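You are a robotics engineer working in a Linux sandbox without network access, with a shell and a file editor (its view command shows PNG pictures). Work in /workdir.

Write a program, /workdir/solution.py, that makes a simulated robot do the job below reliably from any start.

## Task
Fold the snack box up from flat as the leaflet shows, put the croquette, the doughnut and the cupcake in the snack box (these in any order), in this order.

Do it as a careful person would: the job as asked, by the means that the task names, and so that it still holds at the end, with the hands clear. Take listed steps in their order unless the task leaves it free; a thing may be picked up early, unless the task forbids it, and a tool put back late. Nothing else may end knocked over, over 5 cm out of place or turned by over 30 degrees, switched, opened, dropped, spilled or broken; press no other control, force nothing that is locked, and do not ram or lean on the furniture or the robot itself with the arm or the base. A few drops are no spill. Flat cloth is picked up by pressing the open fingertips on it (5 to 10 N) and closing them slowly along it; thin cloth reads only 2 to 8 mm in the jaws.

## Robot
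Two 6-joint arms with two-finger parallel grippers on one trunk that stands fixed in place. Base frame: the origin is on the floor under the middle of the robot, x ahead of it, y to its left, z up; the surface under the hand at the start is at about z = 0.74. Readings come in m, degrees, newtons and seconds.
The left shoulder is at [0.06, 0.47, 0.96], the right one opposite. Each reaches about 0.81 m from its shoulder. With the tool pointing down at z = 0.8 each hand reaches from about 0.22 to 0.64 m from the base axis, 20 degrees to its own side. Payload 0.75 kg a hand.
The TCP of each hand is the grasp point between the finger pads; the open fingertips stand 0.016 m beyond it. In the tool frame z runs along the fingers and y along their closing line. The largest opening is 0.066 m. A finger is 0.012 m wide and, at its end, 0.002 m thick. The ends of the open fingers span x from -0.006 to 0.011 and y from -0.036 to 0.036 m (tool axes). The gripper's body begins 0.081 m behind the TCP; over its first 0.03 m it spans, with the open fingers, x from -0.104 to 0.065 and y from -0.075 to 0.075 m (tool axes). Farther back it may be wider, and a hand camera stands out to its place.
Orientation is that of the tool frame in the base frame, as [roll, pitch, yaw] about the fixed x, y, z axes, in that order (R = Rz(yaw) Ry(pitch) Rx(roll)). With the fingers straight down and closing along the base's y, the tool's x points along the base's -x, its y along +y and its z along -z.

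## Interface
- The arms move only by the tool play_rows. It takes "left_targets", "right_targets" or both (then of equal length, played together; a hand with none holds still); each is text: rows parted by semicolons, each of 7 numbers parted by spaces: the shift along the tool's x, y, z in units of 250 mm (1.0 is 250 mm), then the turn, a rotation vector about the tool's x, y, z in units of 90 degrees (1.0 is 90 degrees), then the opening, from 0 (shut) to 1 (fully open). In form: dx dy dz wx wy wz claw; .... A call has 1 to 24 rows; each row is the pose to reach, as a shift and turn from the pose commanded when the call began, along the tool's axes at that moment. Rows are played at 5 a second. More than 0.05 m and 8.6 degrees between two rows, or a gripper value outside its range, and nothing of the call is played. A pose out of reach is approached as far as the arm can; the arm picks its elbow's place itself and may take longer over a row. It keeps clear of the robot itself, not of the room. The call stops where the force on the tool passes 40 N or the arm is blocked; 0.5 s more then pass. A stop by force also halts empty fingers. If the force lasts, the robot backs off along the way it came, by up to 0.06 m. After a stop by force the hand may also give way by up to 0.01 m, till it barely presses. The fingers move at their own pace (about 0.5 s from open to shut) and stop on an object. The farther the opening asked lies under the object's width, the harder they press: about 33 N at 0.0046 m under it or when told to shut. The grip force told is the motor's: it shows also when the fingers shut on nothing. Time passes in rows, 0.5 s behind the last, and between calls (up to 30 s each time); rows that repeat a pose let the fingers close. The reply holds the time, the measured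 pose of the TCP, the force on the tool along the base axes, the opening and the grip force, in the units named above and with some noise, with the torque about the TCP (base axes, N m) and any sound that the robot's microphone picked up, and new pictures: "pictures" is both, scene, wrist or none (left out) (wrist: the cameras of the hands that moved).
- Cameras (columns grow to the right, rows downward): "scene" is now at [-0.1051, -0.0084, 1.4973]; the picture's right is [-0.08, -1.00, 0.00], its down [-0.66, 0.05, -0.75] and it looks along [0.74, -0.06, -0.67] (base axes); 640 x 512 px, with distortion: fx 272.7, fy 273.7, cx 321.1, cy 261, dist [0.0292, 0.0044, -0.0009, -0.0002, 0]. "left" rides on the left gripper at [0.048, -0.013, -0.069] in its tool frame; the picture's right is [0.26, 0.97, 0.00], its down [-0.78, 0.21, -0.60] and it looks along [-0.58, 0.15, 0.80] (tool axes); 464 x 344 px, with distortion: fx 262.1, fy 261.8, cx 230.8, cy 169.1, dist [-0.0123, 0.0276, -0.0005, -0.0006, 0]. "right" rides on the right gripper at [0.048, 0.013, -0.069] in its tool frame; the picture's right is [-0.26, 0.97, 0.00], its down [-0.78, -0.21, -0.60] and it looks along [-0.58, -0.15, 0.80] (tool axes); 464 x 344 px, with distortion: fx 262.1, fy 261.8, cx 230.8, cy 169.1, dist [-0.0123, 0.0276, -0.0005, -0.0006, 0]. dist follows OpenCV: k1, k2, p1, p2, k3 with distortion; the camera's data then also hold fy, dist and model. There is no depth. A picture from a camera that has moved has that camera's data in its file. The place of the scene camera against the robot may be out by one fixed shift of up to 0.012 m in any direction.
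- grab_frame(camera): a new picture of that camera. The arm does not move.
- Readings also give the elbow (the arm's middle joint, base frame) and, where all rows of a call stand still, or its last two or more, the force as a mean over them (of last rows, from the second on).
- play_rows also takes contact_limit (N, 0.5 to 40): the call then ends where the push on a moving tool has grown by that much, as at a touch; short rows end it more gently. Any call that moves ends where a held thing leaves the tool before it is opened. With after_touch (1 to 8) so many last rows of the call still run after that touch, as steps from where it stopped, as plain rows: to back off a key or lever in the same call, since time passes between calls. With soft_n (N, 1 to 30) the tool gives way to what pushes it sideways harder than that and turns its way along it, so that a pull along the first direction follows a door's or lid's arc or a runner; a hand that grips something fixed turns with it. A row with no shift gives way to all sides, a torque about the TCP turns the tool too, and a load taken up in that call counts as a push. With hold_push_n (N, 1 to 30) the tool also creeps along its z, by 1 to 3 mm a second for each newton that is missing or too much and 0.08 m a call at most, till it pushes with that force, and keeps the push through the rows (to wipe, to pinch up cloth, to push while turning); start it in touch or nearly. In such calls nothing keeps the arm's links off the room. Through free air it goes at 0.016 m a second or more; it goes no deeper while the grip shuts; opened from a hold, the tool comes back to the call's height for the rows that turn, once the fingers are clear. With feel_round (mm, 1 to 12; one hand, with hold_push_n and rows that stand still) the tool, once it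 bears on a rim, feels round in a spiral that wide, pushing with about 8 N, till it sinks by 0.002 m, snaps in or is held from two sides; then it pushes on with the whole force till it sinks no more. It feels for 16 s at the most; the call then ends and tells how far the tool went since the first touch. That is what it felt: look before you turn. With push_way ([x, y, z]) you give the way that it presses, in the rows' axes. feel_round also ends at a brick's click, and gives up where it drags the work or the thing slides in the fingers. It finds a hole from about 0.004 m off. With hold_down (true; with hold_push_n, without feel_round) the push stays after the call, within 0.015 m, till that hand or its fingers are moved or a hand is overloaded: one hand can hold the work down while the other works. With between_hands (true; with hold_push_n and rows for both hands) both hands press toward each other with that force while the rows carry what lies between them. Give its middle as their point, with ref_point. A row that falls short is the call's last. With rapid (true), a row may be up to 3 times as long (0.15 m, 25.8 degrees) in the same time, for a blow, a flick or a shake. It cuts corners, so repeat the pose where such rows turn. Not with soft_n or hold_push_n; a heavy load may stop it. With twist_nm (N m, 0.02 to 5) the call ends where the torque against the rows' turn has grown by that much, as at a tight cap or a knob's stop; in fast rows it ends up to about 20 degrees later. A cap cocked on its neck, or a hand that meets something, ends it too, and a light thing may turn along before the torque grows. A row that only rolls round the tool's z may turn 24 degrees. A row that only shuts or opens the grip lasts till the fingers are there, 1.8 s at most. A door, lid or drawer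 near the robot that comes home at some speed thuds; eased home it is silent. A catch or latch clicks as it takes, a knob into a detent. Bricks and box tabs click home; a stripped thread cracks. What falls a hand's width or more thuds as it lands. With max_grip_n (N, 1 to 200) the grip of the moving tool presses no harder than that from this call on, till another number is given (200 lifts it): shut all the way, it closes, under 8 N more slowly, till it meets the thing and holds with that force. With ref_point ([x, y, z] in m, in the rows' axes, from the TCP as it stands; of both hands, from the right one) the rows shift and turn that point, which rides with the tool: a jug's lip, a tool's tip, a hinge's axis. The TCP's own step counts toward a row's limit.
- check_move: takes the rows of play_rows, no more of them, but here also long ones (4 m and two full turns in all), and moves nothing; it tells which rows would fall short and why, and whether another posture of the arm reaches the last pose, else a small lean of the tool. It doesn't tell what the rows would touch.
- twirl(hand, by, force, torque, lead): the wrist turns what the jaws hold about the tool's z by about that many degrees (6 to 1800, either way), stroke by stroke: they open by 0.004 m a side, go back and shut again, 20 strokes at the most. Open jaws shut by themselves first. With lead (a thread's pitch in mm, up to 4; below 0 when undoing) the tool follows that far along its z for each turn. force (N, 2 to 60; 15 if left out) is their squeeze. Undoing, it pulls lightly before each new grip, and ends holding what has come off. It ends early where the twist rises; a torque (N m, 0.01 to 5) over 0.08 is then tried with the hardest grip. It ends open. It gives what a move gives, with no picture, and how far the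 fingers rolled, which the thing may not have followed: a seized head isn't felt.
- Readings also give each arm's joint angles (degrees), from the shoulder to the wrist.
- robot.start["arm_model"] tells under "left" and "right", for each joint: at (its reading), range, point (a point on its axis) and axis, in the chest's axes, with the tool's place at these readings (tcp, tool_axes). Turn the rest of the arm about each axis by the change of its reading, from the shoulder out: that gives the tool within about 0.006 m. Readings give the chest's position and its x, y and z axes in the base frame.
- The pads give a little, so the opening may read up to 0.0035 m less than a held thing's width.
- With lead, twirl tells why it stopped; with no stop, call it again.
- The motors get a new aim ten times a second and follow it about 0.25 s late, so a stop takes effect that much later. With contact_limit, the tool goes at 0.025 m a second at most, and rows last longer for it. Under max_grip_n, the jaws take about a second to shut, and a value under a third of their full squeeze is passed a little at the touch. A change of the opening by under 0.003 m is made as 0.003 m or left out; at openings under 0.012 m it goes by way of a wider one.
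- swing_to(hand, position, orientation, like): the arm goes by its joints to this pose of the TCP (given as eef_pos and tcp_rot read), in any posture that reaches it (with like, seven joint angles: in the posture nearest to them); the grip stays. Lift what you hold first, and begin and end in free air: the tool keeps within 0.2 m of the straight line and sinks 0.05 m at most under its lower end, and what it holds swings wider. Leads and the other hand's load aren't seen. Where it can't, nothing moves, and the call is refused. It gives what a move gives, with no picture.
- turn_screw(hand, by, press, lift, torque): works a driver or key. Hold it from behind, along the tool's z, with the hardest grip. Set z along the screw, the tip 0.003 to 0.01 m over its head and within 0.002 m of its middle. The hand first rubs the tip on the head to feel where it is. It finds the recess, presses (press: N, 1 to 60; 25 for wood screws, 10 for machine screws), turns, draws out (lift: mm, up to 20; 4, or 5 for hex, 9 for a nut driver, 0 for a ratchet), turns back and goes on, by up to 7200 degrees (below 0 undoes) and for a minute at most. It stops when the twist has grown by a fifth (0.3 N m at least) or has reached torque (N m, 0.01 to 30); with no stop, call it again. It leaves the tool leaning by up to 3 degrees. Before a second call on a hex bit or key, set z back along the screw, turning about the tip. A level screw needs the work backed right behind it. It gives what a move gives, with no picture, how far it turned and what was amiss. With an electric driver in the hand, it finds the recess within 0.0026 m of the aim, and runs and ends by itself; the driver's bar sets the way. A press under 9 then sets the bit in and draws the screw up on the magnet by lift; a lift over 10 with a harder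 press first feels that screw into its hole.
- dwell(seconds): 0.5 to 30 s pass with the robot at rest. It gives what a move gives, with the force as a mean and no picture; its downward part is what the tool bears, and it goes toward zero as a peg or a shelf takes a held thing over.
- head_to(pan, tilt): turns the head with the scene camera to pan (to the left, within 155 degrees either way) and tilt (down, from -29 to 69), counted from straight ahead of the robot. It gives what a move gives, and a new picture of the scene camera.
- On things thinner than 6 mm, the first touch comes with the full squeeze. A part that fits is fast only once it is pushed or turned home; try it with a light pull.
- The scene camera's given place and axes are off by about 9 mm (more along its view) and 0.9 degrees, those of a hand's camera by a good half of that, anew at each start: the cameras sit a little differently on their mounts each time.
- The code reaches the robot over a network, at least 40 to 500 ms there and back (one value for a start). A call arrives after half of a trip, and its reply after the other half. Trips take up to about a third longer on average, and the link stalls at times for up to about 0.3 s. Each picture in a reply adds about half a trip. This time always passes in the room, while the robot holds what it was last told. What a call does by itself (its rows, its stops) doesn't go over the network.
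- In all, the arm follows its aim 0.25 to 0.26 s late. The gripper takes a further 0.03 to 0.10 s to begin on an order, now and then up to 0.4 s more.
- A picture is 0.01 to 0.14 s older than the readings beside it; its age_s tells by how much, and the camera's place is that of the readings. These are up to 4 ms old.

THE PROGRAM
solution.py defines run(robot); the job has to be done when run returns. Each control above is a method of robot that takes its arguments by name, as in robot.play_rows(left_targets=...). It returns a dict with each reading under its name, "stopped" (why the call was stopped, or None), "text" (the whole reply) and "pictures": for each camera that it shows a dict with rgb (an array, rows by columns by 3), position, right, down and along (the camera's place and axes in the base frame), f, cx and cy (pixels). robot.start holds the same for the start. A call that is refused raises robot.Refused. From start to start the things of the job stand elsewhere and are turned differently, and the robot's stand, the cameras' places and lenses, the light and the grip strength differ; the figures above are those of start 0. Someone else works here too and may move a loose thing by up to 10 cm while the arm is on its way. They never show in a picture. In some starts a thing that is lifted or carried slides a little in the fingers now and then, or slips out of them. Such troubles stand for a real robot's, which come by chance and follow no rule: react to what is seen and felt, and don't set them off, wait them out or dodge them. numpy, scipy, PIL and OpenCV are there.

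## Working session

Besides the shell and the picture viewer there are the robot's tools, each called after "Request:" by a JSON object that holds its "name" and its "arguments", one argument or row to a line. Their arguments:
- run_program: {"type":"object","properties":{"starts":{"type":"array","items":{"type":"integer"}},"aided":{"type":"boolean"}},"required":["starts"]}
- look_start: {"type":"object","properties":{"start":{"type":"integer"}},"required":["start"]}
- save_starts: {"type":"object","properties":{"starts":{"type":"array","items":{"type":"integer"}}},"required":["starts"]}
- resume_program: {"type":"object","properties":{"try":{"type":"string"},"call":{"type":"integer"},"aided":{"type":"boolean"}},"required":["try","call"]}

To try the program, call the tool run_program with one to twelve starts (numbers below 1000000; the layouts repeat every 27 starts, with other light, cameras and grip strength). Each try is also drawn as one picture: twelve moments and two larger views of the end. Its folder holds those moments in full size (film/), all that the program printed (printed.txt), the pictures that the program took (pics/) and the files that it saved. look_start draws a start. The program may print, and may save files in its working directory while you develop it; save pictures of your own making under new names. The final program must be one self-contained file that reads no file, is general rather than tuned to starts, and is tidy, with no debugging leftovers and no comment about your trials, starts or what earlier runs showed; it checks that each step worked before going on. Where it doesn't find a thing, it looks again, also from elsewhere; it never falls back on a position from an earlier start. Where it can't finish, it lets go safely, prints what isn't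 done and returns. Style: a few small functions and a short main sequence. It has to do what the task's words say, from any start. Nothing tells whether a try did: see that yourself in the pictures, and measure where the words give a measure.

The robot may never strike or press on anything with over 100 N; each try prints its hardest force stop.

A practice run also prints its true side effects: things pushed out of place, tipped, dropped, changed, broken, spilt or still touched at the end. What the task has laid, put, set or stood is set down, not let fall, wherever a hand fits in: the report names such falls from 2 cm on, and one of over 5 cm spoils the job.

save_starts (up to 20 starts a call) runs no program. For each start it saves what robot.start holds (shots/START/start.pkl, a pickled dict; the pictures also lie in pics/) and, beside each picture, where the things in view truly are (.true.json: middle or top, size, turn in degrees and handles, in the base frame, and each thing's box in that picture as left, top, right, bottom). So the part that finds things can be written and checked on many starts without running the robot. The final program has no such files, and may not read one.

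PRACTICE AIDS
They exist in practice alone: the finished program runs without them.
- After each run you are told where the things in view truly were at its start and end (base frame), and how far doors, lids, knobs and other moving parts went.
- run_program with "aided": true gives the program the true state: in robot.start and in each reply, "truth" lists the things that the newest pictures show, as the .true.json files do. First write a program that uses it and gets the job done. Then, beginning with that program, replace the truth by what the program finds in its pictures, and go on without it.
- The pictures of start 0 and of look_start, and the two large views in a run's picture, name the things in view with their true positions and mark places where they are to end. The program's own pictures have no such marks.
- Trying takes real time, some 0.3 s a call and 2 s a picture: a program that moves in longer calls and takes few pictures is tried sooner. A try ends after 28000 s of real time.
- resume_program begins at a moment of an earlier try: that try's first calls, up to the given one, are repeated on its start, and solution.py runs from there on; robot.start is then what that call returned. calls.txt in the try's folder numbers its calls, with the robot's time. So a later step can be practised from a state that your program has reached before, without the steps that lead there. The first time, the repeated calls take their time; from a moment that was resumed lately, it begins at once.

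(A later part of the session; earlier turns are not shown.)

```bash
cd /workdir; ls; wc -l src/* final.py; cat build.py; cat src/a_model.py
```

```text
__pycache__
build.py
dev.py
f.sh
fake.py
fake2.py
final.py
final_075.py
fitk.py
harness.py
last.sh
lay.py
o.sh
p.sh
parts
parts_old62
parts_old63
pics
prim.py
q.sh
r.sh
reach.py
runs
shots
show.py
sol_fold.py
solution.py
src
st.py
start0
tools_v.py
v
vis.py
   185 src/a_model.py
   223 src/b_pictures.py
   188 src/c_hand.py
   245 src/d_walls.py
   189 src/e_ends.py
   243 src/f_food.py
  1273 final.py
  2546 total
import glob
open('/workdir/final.py','w').write(''.join(open(f).read() for f in sorted(glob.glob('/workdir/src/*.py'))))
"""Folds the snack box up from its flat blank and packs the croquette, the cupcake and the doughnut into it.

The box is measured by fitting a model of its panels to the edges in the pictures, the food by its colour and
shape. Lengths are in metres and angles in degrees. The box's axes are 'far' (across it) and 'left' (along it);
a 'side' of 1 or -1 picks the far or near long wall, and each hand folds the end that lies on its own side.
"""
import re

import cv2
import numpy as np
from scipy.spatial.transform import Rotation

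X, Y, UP = np.eye(3)
LEVEL = X + Y
SIDES = (1, -1)
TABLE = 0.74
JAWS = 0.066
STAY = (None, None, None)


class Failed(Exception):
    """A step that could not be done."""


# ---------------------------------------------------------------- geometry

def length(v):
    return np.linalg.norm(v, axis=-1)


def unit(v):
    return np.asarray(v, float) / length(v)[..., None]


def cos(deg):
    return np.cos(np.radians(deg))


def sin(deg):
    return np.sin(np.radians(deg))


def rotation(vector):
    return Rotation.from_rotvec(np.radians(vector)).as_matrix()


def turn(axis, deg):
    return rotation(unit(axis) * deg)


def turn_between(A, B):
    return np.degrees(Rotation.from_matrix(A.T @ B).as_rotvec())


def arc(origin, first, second, deg, radius):
    return origin + (first * cos(deg) + second * sin(deg)) * radius


def down(bulge, *leans):
    """Tool axes with the fingers down and the gripper's back toward bulge; each (way, degrees) leans the tips."""
    R = np.column_stack([-bulge, np.cross(UP, bulge), -UP])
    for way, deg in leans:
        R = turn(np.cross(-UP, way), deg) @ R
    return R


def tip(R, claw=0, toward=None):
    """From the TCP to a fingertip: of open jaws, the one that lies toward the given way."""
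    side = 0 if toward is None else np.sign(R[:, 1] @ toward)
    return R @ [0.004, side * claw * JAWS / 2, 0.016]


def tip_at(point, R, claw=0, toward=None):
    return point - tip(R, claw, toward), R, claw


# ---------------------------------------------------------------- the box

def outline(*millimetres):
    """A panel's corners, away from its crease and along it, given those of one half."""
    return np.array([*millimetres, *[(r, -t) for r, t in millimetres[::-1]]]) / 1000


HALF_WIDTH, HALF_LENGTH, HALF_CARD, WALL_HEIGHT, EAR_CREASE = 0.0664, 0.0982, 0.0015, 0.0484, 0.095
BASE = outline((-98.2, 66.4), (98.2, 66.4))
WALL = outline((0, 94.5), (48, 94.5))
EAR = np.array([(3, 0), (3, 57.3), (5.8, 60.4), (30.2, 60.4), (43.8, 37.1), (46.8, 0)]) / 1000
FLAP = {'outer': outline((0, 68.3), (48, 68.3)), 'strip': outline((0, 65), (7, 65)),
        'inner': outline((0, 64.3), (45.7, 61.7))}
FLAT = {**{(name, s): 0.0 for name in ('wall', *FLAP) for s in SIDES},
        **{('ear', s, end): 0.0 for s in SIDES for end in SIDES}}
SLOT_RIM = ([(0.089 + 0.0022 * s, t, -s, 0) for s in SIDES for t in (0.027, 0.035, 0.043)]
            + [(0.089, 0.0348 + 0.0137 * s, 0, -s) for s in SIDES * 2])
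SLOTS = np.vstack([np.multiply(SLOT_RIM, [end, s, end, s]) for end in SIDES for s in SIDES])


class Box:
    """What is known of the box: its x, y and yaw, the angles of its creases and where the food lies in it."""

    def __init__(self, place, creases=FLAT):
        self.place, self.creases, self.inside = np.array(place, float), dict(creases), {}

    @property
    def centre(self):
        return np.r_[self.place[:2], TABLE]

    @property
    def far(self):
        return turn(UP, self.place[2]) @ X

    @property
    def left(self):
        return turn(UP, self.place[2]) @ Y

    @property
    def rigid(self):
        """Whether a locked end holds the long walls upright."""
        return any(self.creases['inner', end] > 90 for end in SIDES)

    def covers(self, points, margin):
        across, along = (np.abs((points - self.centre) @ axis) for axis in (self.far, self.left))
        return (across < HALF_WIDTH + margin) & (along < HALF_LENGTH + margin)


def flap_state(end, *angles):
    return {(name, end): deg for name, deg in zip(FLAP, (*angles, 0, 0))}


def panels(creases):
    """Each panel's origin, axis away from its crease, second axis and outline, in the box's frame."""
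    found = {('base',): (UP * HALF_CARD, Y, X, BASE)}
    for s in SIDES:
        origin, deg = X * s * HALF_WIDTH + UP * HALF_CARD, creases['wall', s]
        rising, inward = arc(0, X * s, UP, deg, 1), arc(0, UP, -X * s, deg, 1)
        found['wall', s] = origin, rising, Y, WALL
        for end in SIDES:
            along = arc(0, Y * end, inward, creases['ear', s, end], 1)
            found['ear', s, end] = origin + Y * end * EAR_CREASE, rising, along, EAR
        origin, deg = Y * s * HALF_LENGTH + UP * HALF_CARD, 0
        for name, shape in FLAP.items():
            deg += creases[name, s]
            found[name, s] = origin, arc(0, Y * s, UP, deg, 1), X, shape
            origin = arc(origin, Y * s, UP, deg, shape[1, 0])
    return found


def outline_points(name, shape):
    """Points round a panel, with their outward directions; the long creases, which hardly show, are left out."""
    rows = []
    for a, b in zip(shape, np.roll(shape, -1, 0)):
        count, outward = int(length(b - a) / 0.006), unit(b - a)[::-1] * [1, -1]
        outward *= np.sign(outward @ (a - shape.mean(0)))
        rows += [[*(a + (b - a) * (i + 0.5) / count), *outward] for i in range(count)]
    rows = np.array(rows)
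    if name == 'base':
        return np.vstack([SLOTS, rows[(abs(rows[:, 3]) < 0.5) | (abs(rows[:, 0]) > 0.07)]])
    return rows[(rows[:, 2] > -0.5) | (abs(rows[:, 1]) > 0.07)] if name == 'wall' else rows


OUTLINES = {key: outline_points(key[0], panel[3]) for key, panel in panels(FLAT).items()}


def edges(creases):
    """The outline points of all panels (the slots' first), their outward directions and their tangents."""
    parts = []
    for key, (origin, first, second, _) in panels(creases).items():
        rows = OUTLINES[key]
        parts.append([origin + rows[:, :2] @ [first, second], rows[:, 2:] @ [first, second],
                      rows[:, 2:] @ [-second, first]])
    parts[0][0][:len(SLOTS), 2] += HALF_CARD
    return np.concatenate(parts, axis=1)


def first_hit(creases, eye, points):
    """How far along each ray from the eye (1 at its point) the box is first met."""
    nearest, rays = np.full(len(points), np.inf), points - eye
    for origin, first, second, shape in panels(creases).values():
        normal, side = np.cross(first, second), np.roll(shape, -1, 0) - shape
        t = ((origin - eye) @ normal) / (rays @ normal + 1e-12)
        hit = (eye + rays * t[:, None] - origin) @ np.array([first, second]).T
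        left = side[:, 0] * (hit[:, 1:] - shape[:, 1]) - side[:, 1] * (hit[:, :1] - shape[:, 0])
        nearest = np.where(((left > 0).all(1) | (left < 0).all(1)) & (t > 0), np.minimum(nearest, t), nearest)
    return nearest
```

```bash
cd /workdir; cat src/b_pictures.py src/c_hand.py
```

```text
# ---------------------------------------------------------------- pictures

FINGER_EDGES = np.array([[(9.1, 33, 16), (-1.1, 33, 16)], [(9.1, 33.1, 16), (15.3, 47.4, -16)],
                         [(-1.1, 33, 16), (-17.9, 37.1, -34)]]) / 1000
FINGER_HULL = np.array([(x, y, z) for z, xs, thick in ((16, (-1, 9), 2), (-40, (-20, 21), 27), (-62, (-28, 24), 38))
                        for x in xs for y in (0, thick)]) / 1000


def camera(pic):
    axes = Rotation.from_matrix(np.column_stack([pic['right'], pic['down'], pic['along']])).as_matrix()
    return np.array(pic['position'], float), axes


def pixels(pic, points):
    """Where points given in the camera's frame show in its picture."""
    x, y = np.moveaxis(points[..., :2] / np.maximum(points[..., 2:], 1e-3), -1, 0)
    k1, k2, p1, p2, k3 = pic['dist']
    r = np.minimum(x * x + y * y, 3)
    gain = 1 + r * (k1 + r * (k2 + r * k3))
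    return np.stack([pic['f'] * (x * gain + 2 * p1 * x * y + p2 * (r + 2 * x * x)) + pic['cx'],
                     pic['fy'] * (y * gain + p1 * (r + 2 * y * y) + 2 * p2 * x * y) + pic['cy']], -1)


def log_colours(pic):
    return np.log(cv2.GaussianBlur(pic['rgb'].astype('f4'), (0, 0), 0.8) + 10)


def sample(image, uv, outside=0):
    places = np.clip(uv, -99, 9999).reshape(len(uv), -1, 2).astype('f4')
    return cv2.remap(image, places, None, cv2.INTER_LINEAR, borderValue=outside).reshape(uv.shape[:-1])


def grid(steps, dimensions):
    return np.stack(np.meshgrid(*[steps] * dimensions, *[[0.0]] * (3 - dimensions)), -1)


def edge_normals(project, points, tangents):
    uv = project(points)
    return uv, unit(project(points + tangents * 1e-4) - uv)[:, ::-1] * [1, -1]


def contrast(image, uv, normals, gap):
    return np.nan_to_num(sample(image, uv - normals * gap, np.nan) - sample(image, uv + normals * gap, np.nan))


def contrast_across(image, uv, normals, offsets, gap):
    return contrast(image, uv[:, None] + offsets[:, None] * normals[:, None], normals[:, None], gap)


def find_edges(image, uv, normals, reach, signed):
    """The strongest step in the image across each point: where it lies and how strong it is."""
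    offsets = np.arange(-reach, reach + 1.0)
    steps = contrast_across(image, uv, normals, offsets, 1.5)
    steps = (steps if signed else np.abs(steps)) * (1 - 0.3 * (offsets / reach) ** 2)
    best = np.clip(steps.argmax(1), 1, len(offsets) - 2)
    before, peak, after = (steps[np.arange(len(uv)), best + i] for i in (-1, 0, 1))
    shift = offsets[best] + np.clip((before - after) / (2 * np.minimum(before - 2 * peak + after, -1e-6)), -1, 1)
    return uv + shift[:, None] * normals, peak


def robust_fit(residual, x, mean, sigma, scale, rounds):
    """Gauss-Newton steps that discount outliers and keep x near a prior."""
    for _ in range(rounds):
        r = residual(x)
        J = np.array([(residual(x + step * 1e-3) - r) * 1e3 for step in np.diag(sigma)]).T
        weight = 1 / (1 + (r / scale) ** 2) / max(scale, 2) ** 2
        curvature = J.T @ (J * weight[:, None]) + np.eye(len(x))
        x = x - sigma * np.linalg.solve(curvature, J.T @ (weight * r) + (x - mean) / sigma)
    return x


def calibrate(pic, p, R):
    """A hand camera's true place and axes in the tool frame, from the edges of the open fingers."""
    eye, axes = camera(pic)
    eye, axes, grey = R.T @ (eye - p), R.T @ axes, log_colours(pic).mean(2)
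    ends = np.vstack([FINGER_EDGES, FINGER_EDGES * [1, -1, 1]])
    points = np.vstack([ends[:, 0] * (1 - t) + ends[:, 1] * t for t in np.linspace(0.12, 0.88, 12)])
    tangents = np.tile(ends[:, 1] - ends[:, 0], (12, 1)) * 30

    def project(x, points):
        return pixels(pic, (points - eye - x[:3]) @ axes @ rotation(x[3:]))

    normals = edge_normals(lambda q: project(np.zeros(6), q), points, tangents)[1]
    shifts = grid(np.linspace(-0.015, 0.015, 31), 3).reshape(-1, 3)
    steps = contrast(cv2.GaussianBlur(grey, (0, 0), 1.2), project(np.zeros(6), points - shifts[:, None]), normals, 1.5)
    x = np.r_[shifts[np.minimum(np.abs(steps), 0.15).sum(1).argmax()], 0, 0, 0]
    for reach in (6, 4, 3):
        uv, normals = edge_normals(lambda q: project(x, q), points, tangents)
        found, strength = find_edges(grey, uv, normals, reach, False)
        x = robust_fit(lambda y: ((project(y, points) - found) * normals).sum(1) * (strength > 0.06),
                       x, 0, np.repeat([0.005, 0.344], 3), reach / 4, 3)
    return eye + x[:3], axes @ rotation(x[3:])


class View:
    """A picture from a hand at (p, R), or from the head, which has no opening. Blobs are balls that hide things.

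    A fit x holds the box's x, y and yaw, how much the camera is higher and turned than read, then crease angles.
    """

    def __init__(self, pic, p, R, mount, opening=None, blobs=()):
        self.pic, self.p, self.R, self.mount, self.opening, self.blobs = pic, p, R, mount, opening, blobs
        self.colours = log_colours(pic)
        self.brown, self.grey = self.colours[..., 0] - self.colours[..., 2], self.colours.mean(2)
        fingers = np.zeros(self.grey.shape, 'u1')
        for side in () if opening is None else SIDES:
            corners = pixels(pic, ((FINGER_HULL + Y * opening / 2) * [1, side, 1] - mount[0]) @ mount[1])
            cv2.fillConvexPoly(fingers, cv2.convexHull(corners.astype('i4')), 1)
        self.fingers = cv2.dilate(fingers, np.ones((11, 11))).astype('f4')
        glare = (cv2.GaussianBlur(pic['rgb'][..., 0], (0, 0), 3) > 251) & (self.brown > 0.03)
        self.hidden = self.fingers + glare

    def eye(self, x):
        """The camera's place and axes in the box's frame."""
        back, R = turn(UP, -x[2]), rotation(x[4:7]) @ self.R
        return back @ (self.p + UP * x[3] + R @ self.mount[0] - [x[0], x[1], TABLE]), back @ R @ self.mount[1]

    def project(self, x, points):
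        eye, axes = self.eye(x)
        return pixels(self.pic, (points - eye) @ axes)

    def clear(self, uv):
        return sample(self.hidden, uv, 1) == 0

    def rim(self, x, creases):
        """The outline points' pixels and outward normals, and which of them show against the table or a slot."""
        (eye, axes), (points, outward, tangents) = self.eye(x), edges(creases)
        uv, normals = edge_normals(lambda q: self.project(x, q), points, tangents)
        normals *= np.sign((normals * (self.project(x, points + outward * 1e-4) - uv)).sum(1))[:, None]
        rays = points - eye
        seen = (rays @ axes[:, 2] > 0.04) & self.clear(uv - 4 * normals) & self.clear(uv)
        for centre, radius in self.blobs:
            centre = turn(UP, -x[2]) @ (centre - [x[0], x[1], TABLE]) - eye
            seen &= length(rays * np.clip(rays @ centre / length(rays) ** 2, 0, 1)[:, None] - centre) > radius
        silhouette = np.zeros(self.grey.shape, 'u1')
        for origin, first, second, shape in panels(creases).values():
            corners = self.project(x, origin + shape @ [first, second])
            cv2.fillConvexPoly(silhouette, (corners * 16).astype('i4'), 1, shift=4)
        rim = sample(silhouette.astype('f4'), uv + 1.8 * normals) < 0.5
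        empty = [creases['inner', end] < 90 for end in np.sign(SLOTS[:, 0])]
        rim[:len(SLOTS)] = (first_hit(creases, eye, points[:len(SLOTS)]) > 0.99) & empty
        return uv, normals, seen & rim

    def search(self, x, creases, shift, yaw):
        """The place within this shift and yaw where the box's rim best parts brown card from the table."""
        _, normals, rim = self.rim(x, creases)
        points, brown, best = edges(creases)[0][rim], cv2.GaussianBlur(self.brown, (0, 0), 3), (-1, x)
        count = 2 * int(shift / 0.016 / length(self.eye(x)[0])) + 1
        shifts = grid(np.linspace(-shift, shift, count), 2).reshape(-1, 3)
        for deg in np.linspace(-yaw, yaw, 2 * int(yaw / 2.5) + 1) if rim.any() else ():
            y = x + np.eye(len(x))[2] * deg
            uv = self.project(y, points + (shifts @ turn(UP, y[2]))[:, None])
            score = (np.clip(contrast(brown, uv, normals[rim], 7), 0, 0.5) * self.clear(uv)).sum(1)
            if score.max() > best[0]:
                y[:3] += shifts[score.argmax()]
                best = score.max(), y
        return best[1]

    def refine(self, x, creases, mean, sigma, reaches):
        """Pulls the rim onto the edges near it; returns the fit and the share of the rim that met one."""
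        def residual(y):
            return ((self.project(y, edges(creases(y))[0][use]) - found[use]) * normals[use]).sum(1)

        slots = slice(len(SLOTS))
        for reach in reaches:
            uv, normals, rim = self.rim(x, creases(x))
            if rim.sum() < 25:
                return x, 0
            found, strength = find_edges(self.brown, uv, normals, reach, True)
            found[slots], strength[slots] = find_edges(self.grey, uv[slots], normals[slots], reach, True)
            use = rim & (strength > max(0.06, 0.3 * np.percentile(strength[rim], 75))) & self.clear(found)
            x = robust_fit(residual, x, mean, sigma, reach / 3, 2)
        return x, (np.abs(residual(x)) < 1.8).sum() / rim.sum()

    def shows_folded(self, x, creases, ear):
        """Whether the ear's cut edge shows as a line across the box's end."""
        rows = OUTLINES[ear][(OUTLINES[ear][:, :2] > [0.02, 0.012]).all(1)]
        for deg in range(60, 121, 4):
            folded = {**creases, ear: deg}
            origin, first, second, _ = panels(folded)[ear]
            points = origin + rows[:, :2] @ [first, second]
            uv, normals = edge_normals(lambda q: self.project(x, q), points, rows[:, 2:] @ [second, -first])
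            seen = (first_hit(folded, self.eye(x)[0], points) > 0.98) & self.clear(uv)
            steps = np.abs(contrast_across(self.grey, uv, normals, np.linspace(-3, 3, 13), 1)).max(1)
            if np.minimum(steps[seen], 0.2).sum() > 0.125 * (seen.sum() + 2):
                return True
        return False


def head_view(reply, hands=()):
    pic = reply['pictures']['scene']
    eye, axes = camera(pic)
    return View(pic, eye, np.eye(3), (np.zeros(3), axes), blobs=[blob for hand in hands for blob in hand.blobs()])


def fit_box(view, box, free, shift, yaw):
    """Fits the box's place and its free creases to a view; returns the fit, all creases and the matched share."""
    def creases(x):
        return {**box.creases, **dict(zip(free, x[7:]))}

    tilt, reaches = (0.4, (6, 4, 3, 2)) if view.opening is None else (2.5, (16, 10, 6, 4, 3))
    sigma = np.array([0.02, 0.02, 10, 0.006, tilt, tilt, 0.01] + [15] * len(free))
    x = mean = np.r_[view.search(np.r_[box.place, 0, 0, 0, 0], box.creases, shift, yaw), [box.creases[f] for f in free]]
    best_merit, best, best_share, noise = -1, x, 0, np.random.default_rng(0)
    for attempt in range(16):
        x, share = view.refine(x, creases, mean, sigma, reaches)
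        merit = share - 0.005 * (((x - mean) / sigma)[3:] ** 2).sum()
        if merit > best_merit:
            best_merit, best, best_share = merit, x, share
        if best_share > 0.93 or attempt > 2 and best_share < 0.4:
            break
        x = (mean if attempt % 2 else best) + noise.normal(size=len(x)) * sigma * 0.3 * (attempt > 0)
    return best, creases(best), best_share


def best_fit(view, box, free, guesses, shift, yaw):
    """Where the box doesn't look as expected, tries other guesses of its creases too."""
    fits = [fit_box(view, box, free, shift, yaw)]
    if fits[0][2] < 0.85:
        fits += [fit_box(view, Box(box.place, {**box.creases, **guess}), free, shift, yaw) for guess in guesses]
    return max(fits, key=lambda fit: fit[2])


# ---------------------------------------------------------------- hands

class Hand:
    """One arm. Its aim is the commanded (position, axes, claw); rise and twist correct its readings."""

    def __init__(self, robot, name):
        self.robot, self.name, self.reply = robot, name, robot.start
        self.side = 1 if name == 'left' else -1
        self.shoulder = np.array([0.06, 0.47 * self.side, 0.96])
        self.rise, self.spin, self.twist, self.clicks, self.load = 0.0, 0.0, np.eye(3), 0, None
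        self.aim = (*self.pose, 1.0)
        self.mount = calibrate(robot.start['pictures'][name], *self.read_pose)

    def read(self, key):
        return np.array(self.reply[f'{self.name}_{key}'], float)

    @property
    def read_pose(self):
        return self.read('eef_pos'), Rotation.from_euler('xyz', self.read('tcp_rot'), degrees=True).as_matrix()

    @property
    def pose(self):
        p, R = self.read_pose
        return p + UP * self.rise, self.twist @ R

    @property
    def gap(self):
        return float(self.read('opening'))

    def correct(self, rise, twist):
        p, R, claw = self.aim
        self.aim = p + UP * (rise - self.rise), twist @ self.twist.T @ R, claw
        self.rise, self.twist = rise, twist

    def give(self, force):
        """How far the soft arm has to be commanded aside to push with this force; it is softest about its waist."""
        out = (self.pose[0] - self.shoulder) * LEVEL
        across = np.cross(UP, out)
        return force * 0.001 + across * (across @ force) * (1 / 48 - 0.001 / (out @ out))

    def sync(self):
        """Counts the next move from where the hand really is."""
        self.aim = (*self.pose, self.aim[2])

    def ease(self):
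        """Counts the load as lag, so that the next move takes it off."""
        self.aim = (self.pose[0] - self.give(self.read('force')), *self.aim[1:])

    def move(self, *path, step=0.03, swing=8, **options):
        """Goes through waypoints (position, axes, claw), where None keeps a value; returns why it stopped early."""
        rows = [self.aim]
        for waypoint in path:
            p0, R0, c0 = start = rows[-1]
            p, R, claw = (old if new is None else new for old, new in zip(start, waypoint))
            w = turn_between(R0, R)
            count = 1 + int(max(length(p - p0) / step, length(w) / swing))
            rows += [(p0 + (p - p0) * t, R0 @ rotation(w * t), c0 + (claw - c0) * t)
                     for t in np.arange(1, count + 1) / count]
        for first in range(1, len(rows), 22):
            why = self.play(rows[first:first + 22], options)
            row = re.search(r'in row (\d+)', why or '')
            if row and 'held thing' in why:
                rest = rows[min(first + int(row[1]), len(rows) - 1):]
                return self.move(*rest, step=step * 1.5, swing=swing, **options)
            if why:
                return why
        return None

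    def play(self, rows, options):
        p0, R0, _ = self.aim
        numbers = [(*(R0.T @ self.twist @ (p - p0) / 0.25), *(turn_between(R0, R) / 90), np.clip(claw, 0, 1))
                   for p, R, claw in rows]
        text = ';'.join(' '.join(f'{number:.5f}' for number in row) for row in numbers)
        self.reply, self.aim = self.robot.play_rows(**{self.name + '_targets': text}, **options), rows[-1]
        self.clicks += self.reply['text'].count('click')
        if self.reply['stopped']:
            self.sync()
        return self.reply['stopped']

    def shift(self, by, **options):
        return self.move((self.aim[0] + by, None, None), **options)

    def grip(self, claw, rows, **options):
        self.move(*[(None, None, claw)] * rows, **options)

    def pressing(self, force):
        """The options for rows that press down with this force."""
        return dict(hold_push_n=force, push_way=(self.aim[1].T @ self.twist @ -UP).tolist())

    def press(self, force, rows, **options):
        self.move(*[STAY] * rows, **self.pressing(force), **options)

    def wait(self, seconds):
        self.reply = self.robot.dwell(seconds=seconds)

    def settle(self, p, R, claw, tolerance=0.0015, **options):
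        """Goes to a pose in free air and takes out the arm's lag."""
        self.move((p, R, claw), **options)
        for _ in range(3):
            if length(self.pose[0] - p) < tolerance and length(turn_between(self.pose[1], R)) < 1.5:
                break
            self.sync()
            self.move((p, R, claw), **options)

    def follow(self, path, most=0.014, gain=0.6, lag=np.inf, relief=None):
        """Keeps to a path against a load, leading it by no more than most; tells whether it got to the end.

        It gives up where the hand lags its aim by more than lag, and steps aside by relief where it jams.
        """
        lead = np.zeros(3)
        for p, R, claw in path:
            stopped = self.move((p + lead, R, claw), STAY, step=0.006, swing=4)
            if stopped or length(p + lead - self.pose[0]) > lag:
                return False
            lead = lead + gain * (p - self.pose[0])
            lead *= most / max(most, length(lead))
            for _ in range(3):
                if relief is not None and self.read('force')[2] > 13:
                    self.move((self.aim[0] + relief, None, None), STAY, STAY)
                    lead = lead + relief
        return True

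    def let_go(self, claw=0.4):
        for _ in range(3):
            p, R = self.pose
            if not self.move((p, None, claw), STAY, (p - R[:, 2] * 0.04 + UP * 0.04, None, claw), step=0.015):
                break
        self.sync()

    def park(self):
        self.move((np.array([0.33, 0.38 * self.side, 0.98]), down(X, (-Y * self.side, 20)), 1))

    def view(self, target, R, distance):
        """Puts the hand's camera this far from a target, and takes its picture and the head's."""
        eye, axes = self.mount
        self.move((target - R @ (axes @ unit([0, -0.12, 1]) * distance + eye), R, 1))
        self.move(STAY, pictures='both')
        p, R = self.read_pose
        return View(self.reply['pictures'][self.name], p, turn(UP, self.spin) @ R, self.mount, self.gap)

    def snap(self):
        self.move(STAY, pictures='wrist')
        return View(self.reply['pictures'][self.name], *self.pose, self.mount, self.gap)

    def blobs(self):
        """Balls that cover the gripper, for what it hides in a picture."""
        (p, R), half = self.pose, self.gap / 2
        sizes = (0, 0.015 + half), (0.03, 0.025 + half), (0.06, 0.04 + half), (0.13, 0.095), (0.2, 0.06)
        return [(p - R[:, 2] * back, size) for back, size in sizes]


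# ---------------------------------------------------------------- measuring the box

def find_blank(robot):
    for pan in (None, 10, -10, 25):
        reply = robot.grab_frame(camera='scene') if pan is None else robot.head_to(pan=pan, tilt=50)
        x, _, share = fit_box(head_view(reply), Box([0.42, 0.1, 0]), [], 0.3, 90)
        if share > 0.5:
            return Box(x[:3])
    raise Failed('the flat box is not to be seen')


def look(hand, box, R, offset, free=(), guesses=(), holder=None, distance=0.25):
    """Measures the box from above. That also shows the hand's true height and tilt; the head gives the yaw."""
    for higher, shift, yaw, least in ((0, 0.04, 10, 0.7), (0.05, 0.12, 30, 0.6), (0.025, 0.06, 15, 0.5)):
        view = hand.view(box.centre + offset, R, distance + higher)
        view.blobs = holder.blobs() if holder else []
        x, creases, share = best_fit(view, box, free, guesses, shift, yaw)
        if share < least:
            continue
        box.place, box.creases = x[:3].copy(), creases
        seen, _, share = fit_box(head_view(hand.reply, filter(None, (hand, holder))), box, [], 0.035, 10)
        spin = seen[2] - x[2] if share > 0.4 else 0
        box.place = np.r_[(view.p + turn(UP, spin) @ (box.centre - view.p))[:2], x[2] + spin]
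        hand.spin += spin
        hand.correct(x[3], turn(UP, spin) @ rotation(x[4:7]) @ view.R @ hand.read_pose[1].T)
        return view, x
    raise Failed('the box is not to be seen')


def seen_by_head(hand, box, expected):
    """The box's x, y and yaw as the head camera has them, or None; the expected place is preferred."""
    view = head_view(hand.robot.grab_frame(camera='scene'), [hand])
    near, wide = (fit_box(view, Box(expected, box.creases), [], shift, yaw) for shift, yaw in ((0, 3), (0.11, 15)))
    x, _, share = wide if wide[2] > near[2] + 0.15 else near
    return x[:3] if share > 0.45 else None
```

```bash
cd /workdir; cat src/d_walls.py src/e_ends.py
```

```text
# ---------------------------------------------------------------- the long walls

def touch_down(hand, point, R, claw, toward=None, clearance=0):
    p = tip_at(point, R, claw, toward)[0]
    hand.move((p + UP * (clearance + 0.07), R, claw))
    hand.settle(p + UP * (clearance + 0.014), R, claw)
    if not hand.shift(-UP * (clearance + 0.04), contact_limit=5):
        raise Failed('the table is not where it should be')


def drag(hand, box, to):
    """Slides the blank with the fingertips pressed on its floor."""
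    spot, way = box.centre + box.left * 0.06, np.r_[to - box.place[:2], 0]
    touch_down(hand, spot, down(-box.left), 0)
    hand.press(8, 4)
    hand.move((hand.aim[0] + way * Y, None, None), (hand.aim[0] + way, None, None), step=0.01, **hand.pressing(8))
    hand.ease()
    box.place[:2] += (hand.pose[0] - spot)[:2]
    hand.move((hand.pose[0] + UP * 0.08, None, None), step=0.015)
    hand.sync()


def pin_floor(hand, box, side, margin, force):
    """One fingertip presses on the floor and pulls till the blank yields; the hand then tilts till the other one
    stands on the table, a margin outside the wall's edge. Returns the inner tip's place and the tilt."""
    out, rest, tilt = side * box.far, box.creases['wall', side], -4
    inner = box.centre + out * (HALF_WIDTH + WALL_HEIGHT * cos(rest) + margin - JAWS)
    touch_down(hand, inner, down(-box.left, (-out, tilt)), 1, -out, WALL_HEIGHT * sin(rest))
    hand.press(force, 6)
    start = hand.pose[0]
    for pull in (3, 5, 7, 9, 11, 13):
        aim = hand.aim[0] + 0.8 * hand.give(hand.read('force') * LEVEL - out * pull)
        hand.move((aim, None, None), STAY, STAY, step=0.005, **hand.pressing(force))
        if (start - hand.pose[0]) @ out > 0.003:
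            break
    inner, torque = hand.aim[0] + tip(hand.aim[1], 1, -out), hand.read('wrist_torque')
    while tilt < 14 and (hand.read('wrist_torque') - torque) @ np.cross(out, UP) < 0.35:
        tilt += 1
        hand.move(tip_at(inner, down(-box.left, (-out, tilt)), 1, -out), STAY, **hand.pressing(force))
    return inner - out * 0.002, tilt


def lever_wall(hand, box, side, margin):
    """With the floor pinned, the jaws squeeze the flat wall's edge and tilt to lift it; returns the true margin."""
    out = side * box.far
    squeeze, force, creep = (17, 21, 0.0003) if box.creases['wall', side] < 6 else (12, 16, 0)
    inner, tilt = pin_floor(hand, box, side, margin, force)
    p = inner - tip(down(-box.left, (-out, tilt)), 1 - margin / JAWS, -out)
    hand.move((p, None, 0.62), STAY, STAY, max_grip_n=squeeze, **hand.pressing(force))
    found = JAWS - hand.gap if hand.gap > 0.045 else None
    for deg in (9, 18, 27):
        if found is None or hand.gap < max(0.045, JAWS - found - 0.008):
            break
        R = down(-box.left, (-out, tilt - deg))
        if hand.move((inner - out * deg * creep - tip(R, hand.gap / JAWS, -out), R, 0.62), STAY, swing=1.5,
                     step=0.008, max_grip_n=squeeze - (deg - 8) * 0.28, **hand.pressing(force)):
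            break
    hand.ease()
    hand.wait(3)
    p, R = hand.pose
    inner = p + tip(R, hand.gap / JAWS, -out)
    hand.move((p, R, None), tip_at(inner + UP * 0.004, R, 1, -out),
              tip_at(inner + UP * 0.07, down(-box.left), 1, -out), step=0.01)
    hand.sync()
    box.creases['wall', side] += 8
    return found


def about_crease(hand, crease, out, deg):
    """The waypoints that turn the hand inward about a long wall's crease."""
    p, R, _ = hand.aim
    turns = (turn(np.cross(out, UP), part) for part in np.linspace(0, deg, 9))
    return [(crease + Q @ (p - crease), Q @ R, None) for Q in turns]


def grab_wall(hand, box, side, R, offset=0):
    """Shuts the jaws on the faces of a steep wall."""
    out = side * box.far
    p = arc(box.centre + offset + out * HALF_WIDTH + UP * HALF_CARD, out, UP, box.creases['wall', side], 0.033)
    hand.move((p - R[:, 2] * 0.06 + UP * 0.04, R, 0.9))
    hand.settle(p - R[:, 2] * 0.06, R, 0.9)
    hand.settle(p, R, 0.9, step=0.015)
    hand.move(*[(None, None, claw) for claw in (0.7, 0.5, 0.3, 0.15, 0, 0, 0)], max_grip_n=200)


def scoop_wall(hand, box, side, R, tilt, margin):
    """The jaws close on a partly raised wall while they rise with its edge; where they stall, they bend it on."""
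    def edge(deg):
        return arc(box.centre + out * HALF_WIDTH, out, UP, deg, WALL_HEIGHT)

    out, rest = side * box.far, box.creases['wall', side]
    depth = WALL_HEIGHT * sin(rest)
    touch_down(hand, edge(rest) - UP * depth + out * margin, R, 1, out, depth)
    table = hand.pose[0][2] + tip(R, 1, out)[2]
    hand.press(4, 3)
    outer = hand.aim[0] + tip(R, 1, out) - out * (margin + depth * sin(tilt) / cos(tilt))
    for part in np.split(np.linspace(rest, 90 - tilt if depth > 0.018 else rest + 25, 12), 4):
        path = []
        for deg in part:
            claw = 0.8 * depth * cos(deg + tilt) / sin(deg + tilt) / JAWS
            path += [tip_at(outer + edge(deg) - edge(rest), R, claw, out), STAY]
        hand.move(*path, max_grip_n=200, step=0.008, **hand.pressing(4))
    hand.grip(0, 4, **hand.pressing(4))
    hand.sync()
    if hand.gap > 0.0045:
        outer = hand.pose[0] + tip(R, hand.gap / JAWS, out)
        bent = np.degrees(np.arcsin(np.clip((depth + outer[2] - table) / WALL_HEIGHT, 0, 0.9))) - 5
        crease = outer * LEVEL + UP * TABLE + out * (depth * sin(tilt) - WALL_HEIGHT * cos(bent))
        path = about_crease(hand, crease, out, np.clip(68 - bent, 20, 45))
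        hand.move(*path, swing=4, **hand.pressing(4))
        hand.wait(3)
        hand.move(*path[::-1], swing=4)
        box.creases['wall', side] = 33


def pinch_wall(hand, box, side, margin):
    """Tells whether the wall ends upright and flat between the jaws."""
    out, rest = side * box.far, box.creases['wall', side]
    tilt = min(20, 90 - rest) if rest > 50 else 15
    R = down(-box.left, (-out, tilt))
    if rest > 50:
        grab_wall(hand, box, side, R)
        hand.press(4, 4)
        hand.sync()
    else:
        scoop_wall(hand, box, side, R, tilt, margin)
    if not holds_card(hand):
        return False
    crease = hand.pose[0] + R[:, 2] * (hand.pose[0][2] - TABLE - HALF_CARD) / cos(tilt)
    hand.move(*about_crease(hand, crease, out, tilt))
    box.place[:2] += out[:2] * ((crease - box.centre) @ out - HALF_WIDTH)
    box.creases['wall', side] = 90
    note_load(hand, box)
    return holds_card(hand)


def holds_card(hand, thickest=0.0045):
    return 0.001 < hand.gap < thickest


def note_load(hand, box):
    hand.load = hand.pose[0], hand.aim[1], box.place.copy()


def carry(hand, box, to, yaw=0):
    """Slides the box by its pinched wall."""
    p, R, place = hand.load
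    Q = turn(UP, yaw - place[2])
    p = np.r_[to, TABLE] + Q @ (p - np.r_[place[:2], TABLE])
    hand.shift(UP * 0.012)
    hand.settle(p + UP * 0.006, Q @ R, 0, step=0.02, swing=5, tolerance=0.004)
    hand.press(5, 8)
    hand.ease()
    box.place = np.r_[to + (hand.pose[0] - p)[:2], yaw]
    note_load(hand, box)


def sprung_back(deg):
    """Where a long wall stays after it has been bent this far."""
    return 0.675 * (deg - 18)


def overfold(hand, box, side, deg):
    """Card springs back, so the pinched wall is bent well past upright and kept there a while."""
    hand.sync()
    hand.shift(hand.give(-6 * UP))
    path = about_crease(hand, hand.aim[0] - UP * (hand.pose[0][2] - TABLE - HALF_CARD), side * box.far, deg - 90)
    hand.move(*path, step=0.01)
    hand.wait(6)
    hand.move(*path[::-1], step=0.01)
    box.creases['wall', side] = sprung_back(deg)


def fold_long_wall(hand, box, side, lifting_spot, folding_spot, deg):
    """Levers the wall up until the jaws can take it, then overfolds it to deg, looking before every step."""
    margin, walls = 0.009, [('wall', s) for s in SIDES]
    guesses = [{('wall', side): guess} for guess in (10, 35, 60, 85)]
    for _ in range(16):
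        look(hand, box, down(-box.left), side * box.far * 0.065, walls, guesses)
        if box.creases['wall', side] > sprung_back(deg) - 11:
            return
        if length(box.place[:2] - lifting_spot) > 0.07:
            drag(hand, box, lifting_spot)
        elif box.creases['wall', side] < 17:
            found = lever_wall(hand, box, side, margin)
            margin = np.clip(margin + (0.004 if found is None else 0.009 - found), 0.002, 0.02)
        elif pinch_wall(hand, box, side, margin + 0.001):
            carry(hand, box, folding_spot)
            if holds_card(hand):
                overfold(hand, box, side, deg)
            hand.let_go()
        else:
            hand.let_go(1)
    raise Failed('a long wall does not stay up')


def fold_long_walls(hand, box, x):
    """Draws the blank clear of the tray and folds its long walls; the second has less room to overfold."""
    look(hand, box, down(-box.left), box.left * 0.03, distance=0.3)
    lifting_spot = np.array([max(box.place[0] - 0.02, 0.4), 0.29 + 0.06 * min(box.far[1], 0)])
    folding_spot = np.array([x, 0.31])
    drag(hand, box, lifting_spot)
    fold_long_wall(hand, box, -1, lifting_spot, folding_spot, 145)
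    fold_long_wall(hand, box, 1, folding_spot, folding_spot, 127)


# ---------------------------------------------------------------- holding the box by its far wall

def hold(hand, box):
    """Takes the far wall, with the gripper leaning away from the other hand's end."""
    away = hand.side * box.left
    for _ in range(3):
        look(hand, box, down(-away, (-away, 35)), box.far * 0.03, [] if box.rigid else [('wall', s) for s in SIDES])
        away = hand.side * box.left
        grab_wall(hand, box, 1, down(-away, (-away, 35), (-box.far, 90 - box.creases['wall', 1])), away * 0.02)
        if holds_card(hand, 0.01):
            return note_load(hand, box)
        hand.let_go(1)
    raise Failed('the far wall does not get between the jaws')


def slide(hand, box, to, yaw=0):
    """Carries the held box to a place, and takes it again if it slips out."""
    for _ in range(3):
        if not holds_card(hand, 0.01):
            hand.let_go(1)
            hold(hand, box)
        carry(hand, box, to, yaw)
        if holds_card(hand, 0.01):
            return
    raise Failed('the box does not stay in the jaws')


def steady(hand, box, deg=90):
    """Sets the held wall to this angle, while it is still free, and presses the box on the table."""
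    if not holds_card(hand, 0.01):
        slide(hand, box, box.place[:2].copy())
    deg = box.creases['wall', 1] if box.rigid else deg
    hand.sync()
    path = about_crease(hand, hand.aim[0] * LEVEL + UP * TABLE, box.far, deg - box.creases['wall', 1])
    hand.move(path[-1], swing=4)
    hand.load, box.creases['wall', 1] = (*hand.aim[:2], hand.load[2]), deg
    hand.press(10, 8, hold_down=True)


# ---------------------------------------------------------------- the ends

# The inner fingertip's way over an end: millimetres out from the outer wall's crease and up, lean, opening in mm.
ROLL_OVER = [(78, 53, 35, 0), (45, 54, 35, 0), (23, 66, 35, 25), (4, 72, 35, 50), (-11, 73, 35, 50),
             (-22, 68, 33, 50), (-31, 59, 28, 52), (-35, 47, 20, 54), (-34, 34, 10, 52)]
ROLL_CREASED = [(20, 64, 32, 40), (17, 49, 32, 38), (2, 48, 32, 32), (-12, 46, 32, 28), (-20, 40, 28, 28),
                (-23, 30, 16, 32)]
ROLL_DOWN = [(-29, 20, 3, 48), (-26, 6, 0, 44)]


def slanted(hand, box, lean=33):
    return down(box.far, (-hand.side * box.left, lean))


def look_at_end(hand, box, holder, free=(), guesses=()):
    free = [*free] if box.rigid else [('wall', 1), *free]
    return look(hand, box, slanted(hand, box), hand.side * box.left * 0.09, free, guesses, holder)


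def fold_ear(hand, box, side, first, radius):
    """A fingertip sweeps the ear round, from the angle first to well past its place."""
    def at(deg):
        return tip_at(arc(crease, end, -out, deg, np.interp(deg, (10, 70), (radius, 0.047))), R)

    out, end, R = side * box.far, hand.side * box.left, slanted(hand, box, 38 if side > 0 else 33)
    crease = arc(box.centre + end * EAR_CREASE + out * HALF_WIDTH, out, UP, box.creases['wall', side], 0.012)
    p = at(first)[0] + out * (0.047 - radius) / 2
    hand.move((p + UP * 0.07, R, 0))
    hand.settle(p + UP * 0.05, R, 0)
    hand.settle(p, R, 0, step=0.015)
    if hand.follow(map(at, np.linspace(first, 132, 14)[1:]), most=0.016, lag=0.032):
        hand.wait(5)
        hand.move(*map(at, np.linspace(132, 60, 7)), (at(60)[0] + UP * 0.06 + end * 0.03, R, 0), step=0.012)
        box.creases['ear', side, hand.side] = 80
    else:
        p = hand.pose[0]
        hand.move((p + end * 0.02, R, 0), (p + end * 0.03 + UP * 0.07, R, 0), step=0.012)


def fold_ears(hand, box, holder):
    ears = todo = [('ear', side, hand.side) for side in (-1, 1)]
    look_at_end(hand, box, holder)
    for first, shorter in ((-48, 0), (-70, 0.006), (-70, 0), (-70, 0.01)):
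        for _, side, _ in todo:
            fold_ear(hand, box, side, first, (0.045 if side < 0 else 0.037) - shorter)
        view, x = look_at_end(hand, box, holder, guesses=[{ear: 0} for ear in ears])
        todo = [ear for ear in ears if not view.shows_folded(x, box.creases, ear)]
        box.creases.update({ear: 0 if ear in todo else 83 for ear in ears})
        if not todo:
            return
    raise Failed('an ear does not stay folded in')


def lift_flap(hand, box, holder):
    """The holder tips the box up; a finger goes under the end's flap and lifts it."""
    def at(out, up, lean=48):
        return tip_at(box.centre + end * (HALF_LENGTH + out) + UP * up, slanted(hand, box, lean), 1, end)

    end, (p, R) = hand.side * box.left, holder.pose
    pivot, Q = box.centre - end * 0.2, turn(np.cross(end, UP), 9.7)
    holder.sync()
    holder.ease()
    holder.settle(p + UP * 0.006, R, 0, tolerance=0.003)
    hand.move(at(0.135, 0.1))
    holder.settle(pivot + Q @ (p - pivot), Q @ R, 0, swing=4)
    hand.settle(*at(0.125, 0.06), step=0.015)
    hand.settle(*at(0.076, 0.025), step=0.01)
    holder.move((p, R, 0), step=0.005, swing=2)
    holder.press(10, 8, hold_down=True)
    hand.follow([at(radius * cos(deg), radius * sin(deg), 55 - deg / 5)
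                 for radius, deg in ((0.074, 32), (0.068, 45), (0.062, 60), (0.06, 75), (0.06, 88), (0.06, 98))])
    hand.wait(2)
    hand.move(at(0.016, 0.058, 37), at(0.042, 0.042, 37), at(0.125, 0.09, 37), step=0.012)
    hand.sync()


def raise_flap(hand, box, holder):
    outer = 'outer', hand.side
    for _ in range(4):
        steady(holder, box)
        lift_flap(hand, box, holder)
        box.creases[outer] = 49
        look_at_end(hand, box, holder, [outer], [{outer: 0}, {outer: 25}])
        if box.creases[outer] > 35:
            return
    raise Failed('an end wall does not come up')


def nudge_near_wall(hand, box):
    """Sets the free long wall upright, else its ear stands too high for the flap to roll over it."""
    def at(out, up):
        point = box.centre + hand.side * box.left * 0.06 - box.far * (HALF_WIDTH + out) + UP * up
        return tip_at(point, slanted(hand, box))

    hand.move(at(0.04, 0.11))
    hand.settle(*at(0.04, 0.034), step=0.015, tolerance=0.003)
    hand.follow([at(out, 0.034) for out in (0.02, 0.01, 0.005)], most=0.008)
    hand.move(at(0.035, 0.04), at(0.04, 0.11), step=0.015)
    box.creases['wall', -1] = max(box.creases['wall', -1], 84)


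def roll_flap(hand, box):
    """The inner finger rolls the flap over the ears and down; tells whether it got there."""
    end = hand.side * box.left
    way = (ROLL_CREASED if box.creases['inner', hand.side] > 30 else ROLL_OVER) + ROLL_DOWN
    (p, R, claw), *path = [tip_at(box.centre + end * HALF_LENGTH + (end * out + UP * up) / 1000,
                                  slanted(hand, box, lean), gap / 1000 / JAWS, -end) for out, up, lean, gap in way]
    hand.move((p + end * 0.015 + UP * 0.05, R, claw), (p + end * 0.015 + UP * 0.022, R, claw))
    hand.settle(p, R, claw)
    return hand.follow(path, relief=end * 0.004 + UP * 0.003)


def squeeze_flap(hand, box):
    """The jaws squeeze the rolled flap flat, rocking to ease its tabs over the floor; tells whether it is."""
    end = hand.side * box.left
    for claw in (0.5, 0.35, 0.25, 0.15, 0, 0):
        hand.move((hand.aim[0] + 0.5 * hand.give(hand.read('force') * LEVEL), None, claw), STAY, STAY, max_grip_n=200)
    for lean in (8, 11, 14, 14):
        if hand.gap < 0.0115:
            break
        (p, R, _), Q = hand.aim, turn(np.cross(UP, end), lean)
        pivot = p + tip(R, hand.gap / JAWS, end)
        hand.move((pivot + Q @ (p - pivot), Q @ R, 0), STAY, STAY, (p, R, 0), STAY, STAY, swing=3)
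    return 0.004 < hand.gap < 0.0115


def seat_tabs(hand, box, clicks):
    """Strokes the squeezed flap down, lets go, and presses on its top until the hand has heard so many clicks."""
    if hand.clicks < clicks:
        hand.sync()
        hand.move((None, None, 0.2), STAY, (hand.aim[0] + UP * 0.012, None, None), STAY)
        hand.grip(0, 3, max_grip_n=14)
        hand.press(12, 5)
        hand.ease()
    p, R = hand.pose
    top = p * LEVEL + UP * (TABLE + 0.076) - hand.side * box.left * 0.001
    hand.let_go()
    for force in (16, 24):
        hand.settle(top + UP * 0.01, R, 0.05)
        hand.settle(top, R, 0.05)
        hand.press(force, 8)
        hand.sync()
        hand.move((top + UP * 0.02, R, None), step=0.015)
        if hand.clicks >= clicks:
            break


def lock_flap(hand, box, holder):
    """Rolls the flap in until it stays there by its tabs."""
    locked, *sprung = (flap_state(hand.side, *angles) for angles in ((90, 82, 99), (52, 55, 50), (51, 33, 70), (50,)))
    for _ in range(4):
        if not box.rigid:
            nudge_near_wall(hand, box)
        clicks = hand.clicks + 2
        if roll_flap(hand, box) and squeeze_flap(hand, box):
            seat_tabs(hand, box, clicks)
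            box.creases.update(locked)
        else:
            hand.let_go(0.6)
            box.creases.update(sprung[0])
        look_at_end(hand, box, holder, guesses=[locked, *sprung, flap_state(hand.side, 35, 55)])
        if box.creases['inner', hand.side] > 90:
            box.creases.update({('wall', 1): 90, ('wall', -1): 88, **{('ear', s, hand.side): 90 for s in SIDES}})
            return
        steady(holder, box, 88)
    raise Failed('an end wall does not lock')


def fold_end(hand, box, holder, folding_spot, rolling_spot):
    """Ears in, outer wall up and inner wall rolled in, while the other hand holds the box."""
    hold(holder, box)
    slide(holder, box, folding_spot)
    steady(holder, box, 88)
    fold_ears(hand, box, holder)
    raise_flap(hand, box, holder)
    slide(holder, box, rolling_spot)
    steady(holder, box)
    look_at_end(hand, box, holder, [('outer', hand.side)])
    lock_flap(hand, box, holder)


def hand_over(holder, box, other, spots, yaw):
    """The holder slides the box through these spots and leaves it; the other hand keeps out of the way."""
    other.park()
    for spot in spots:
        slide(holder, box, spot, yaw)
    holder.let_go()
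```

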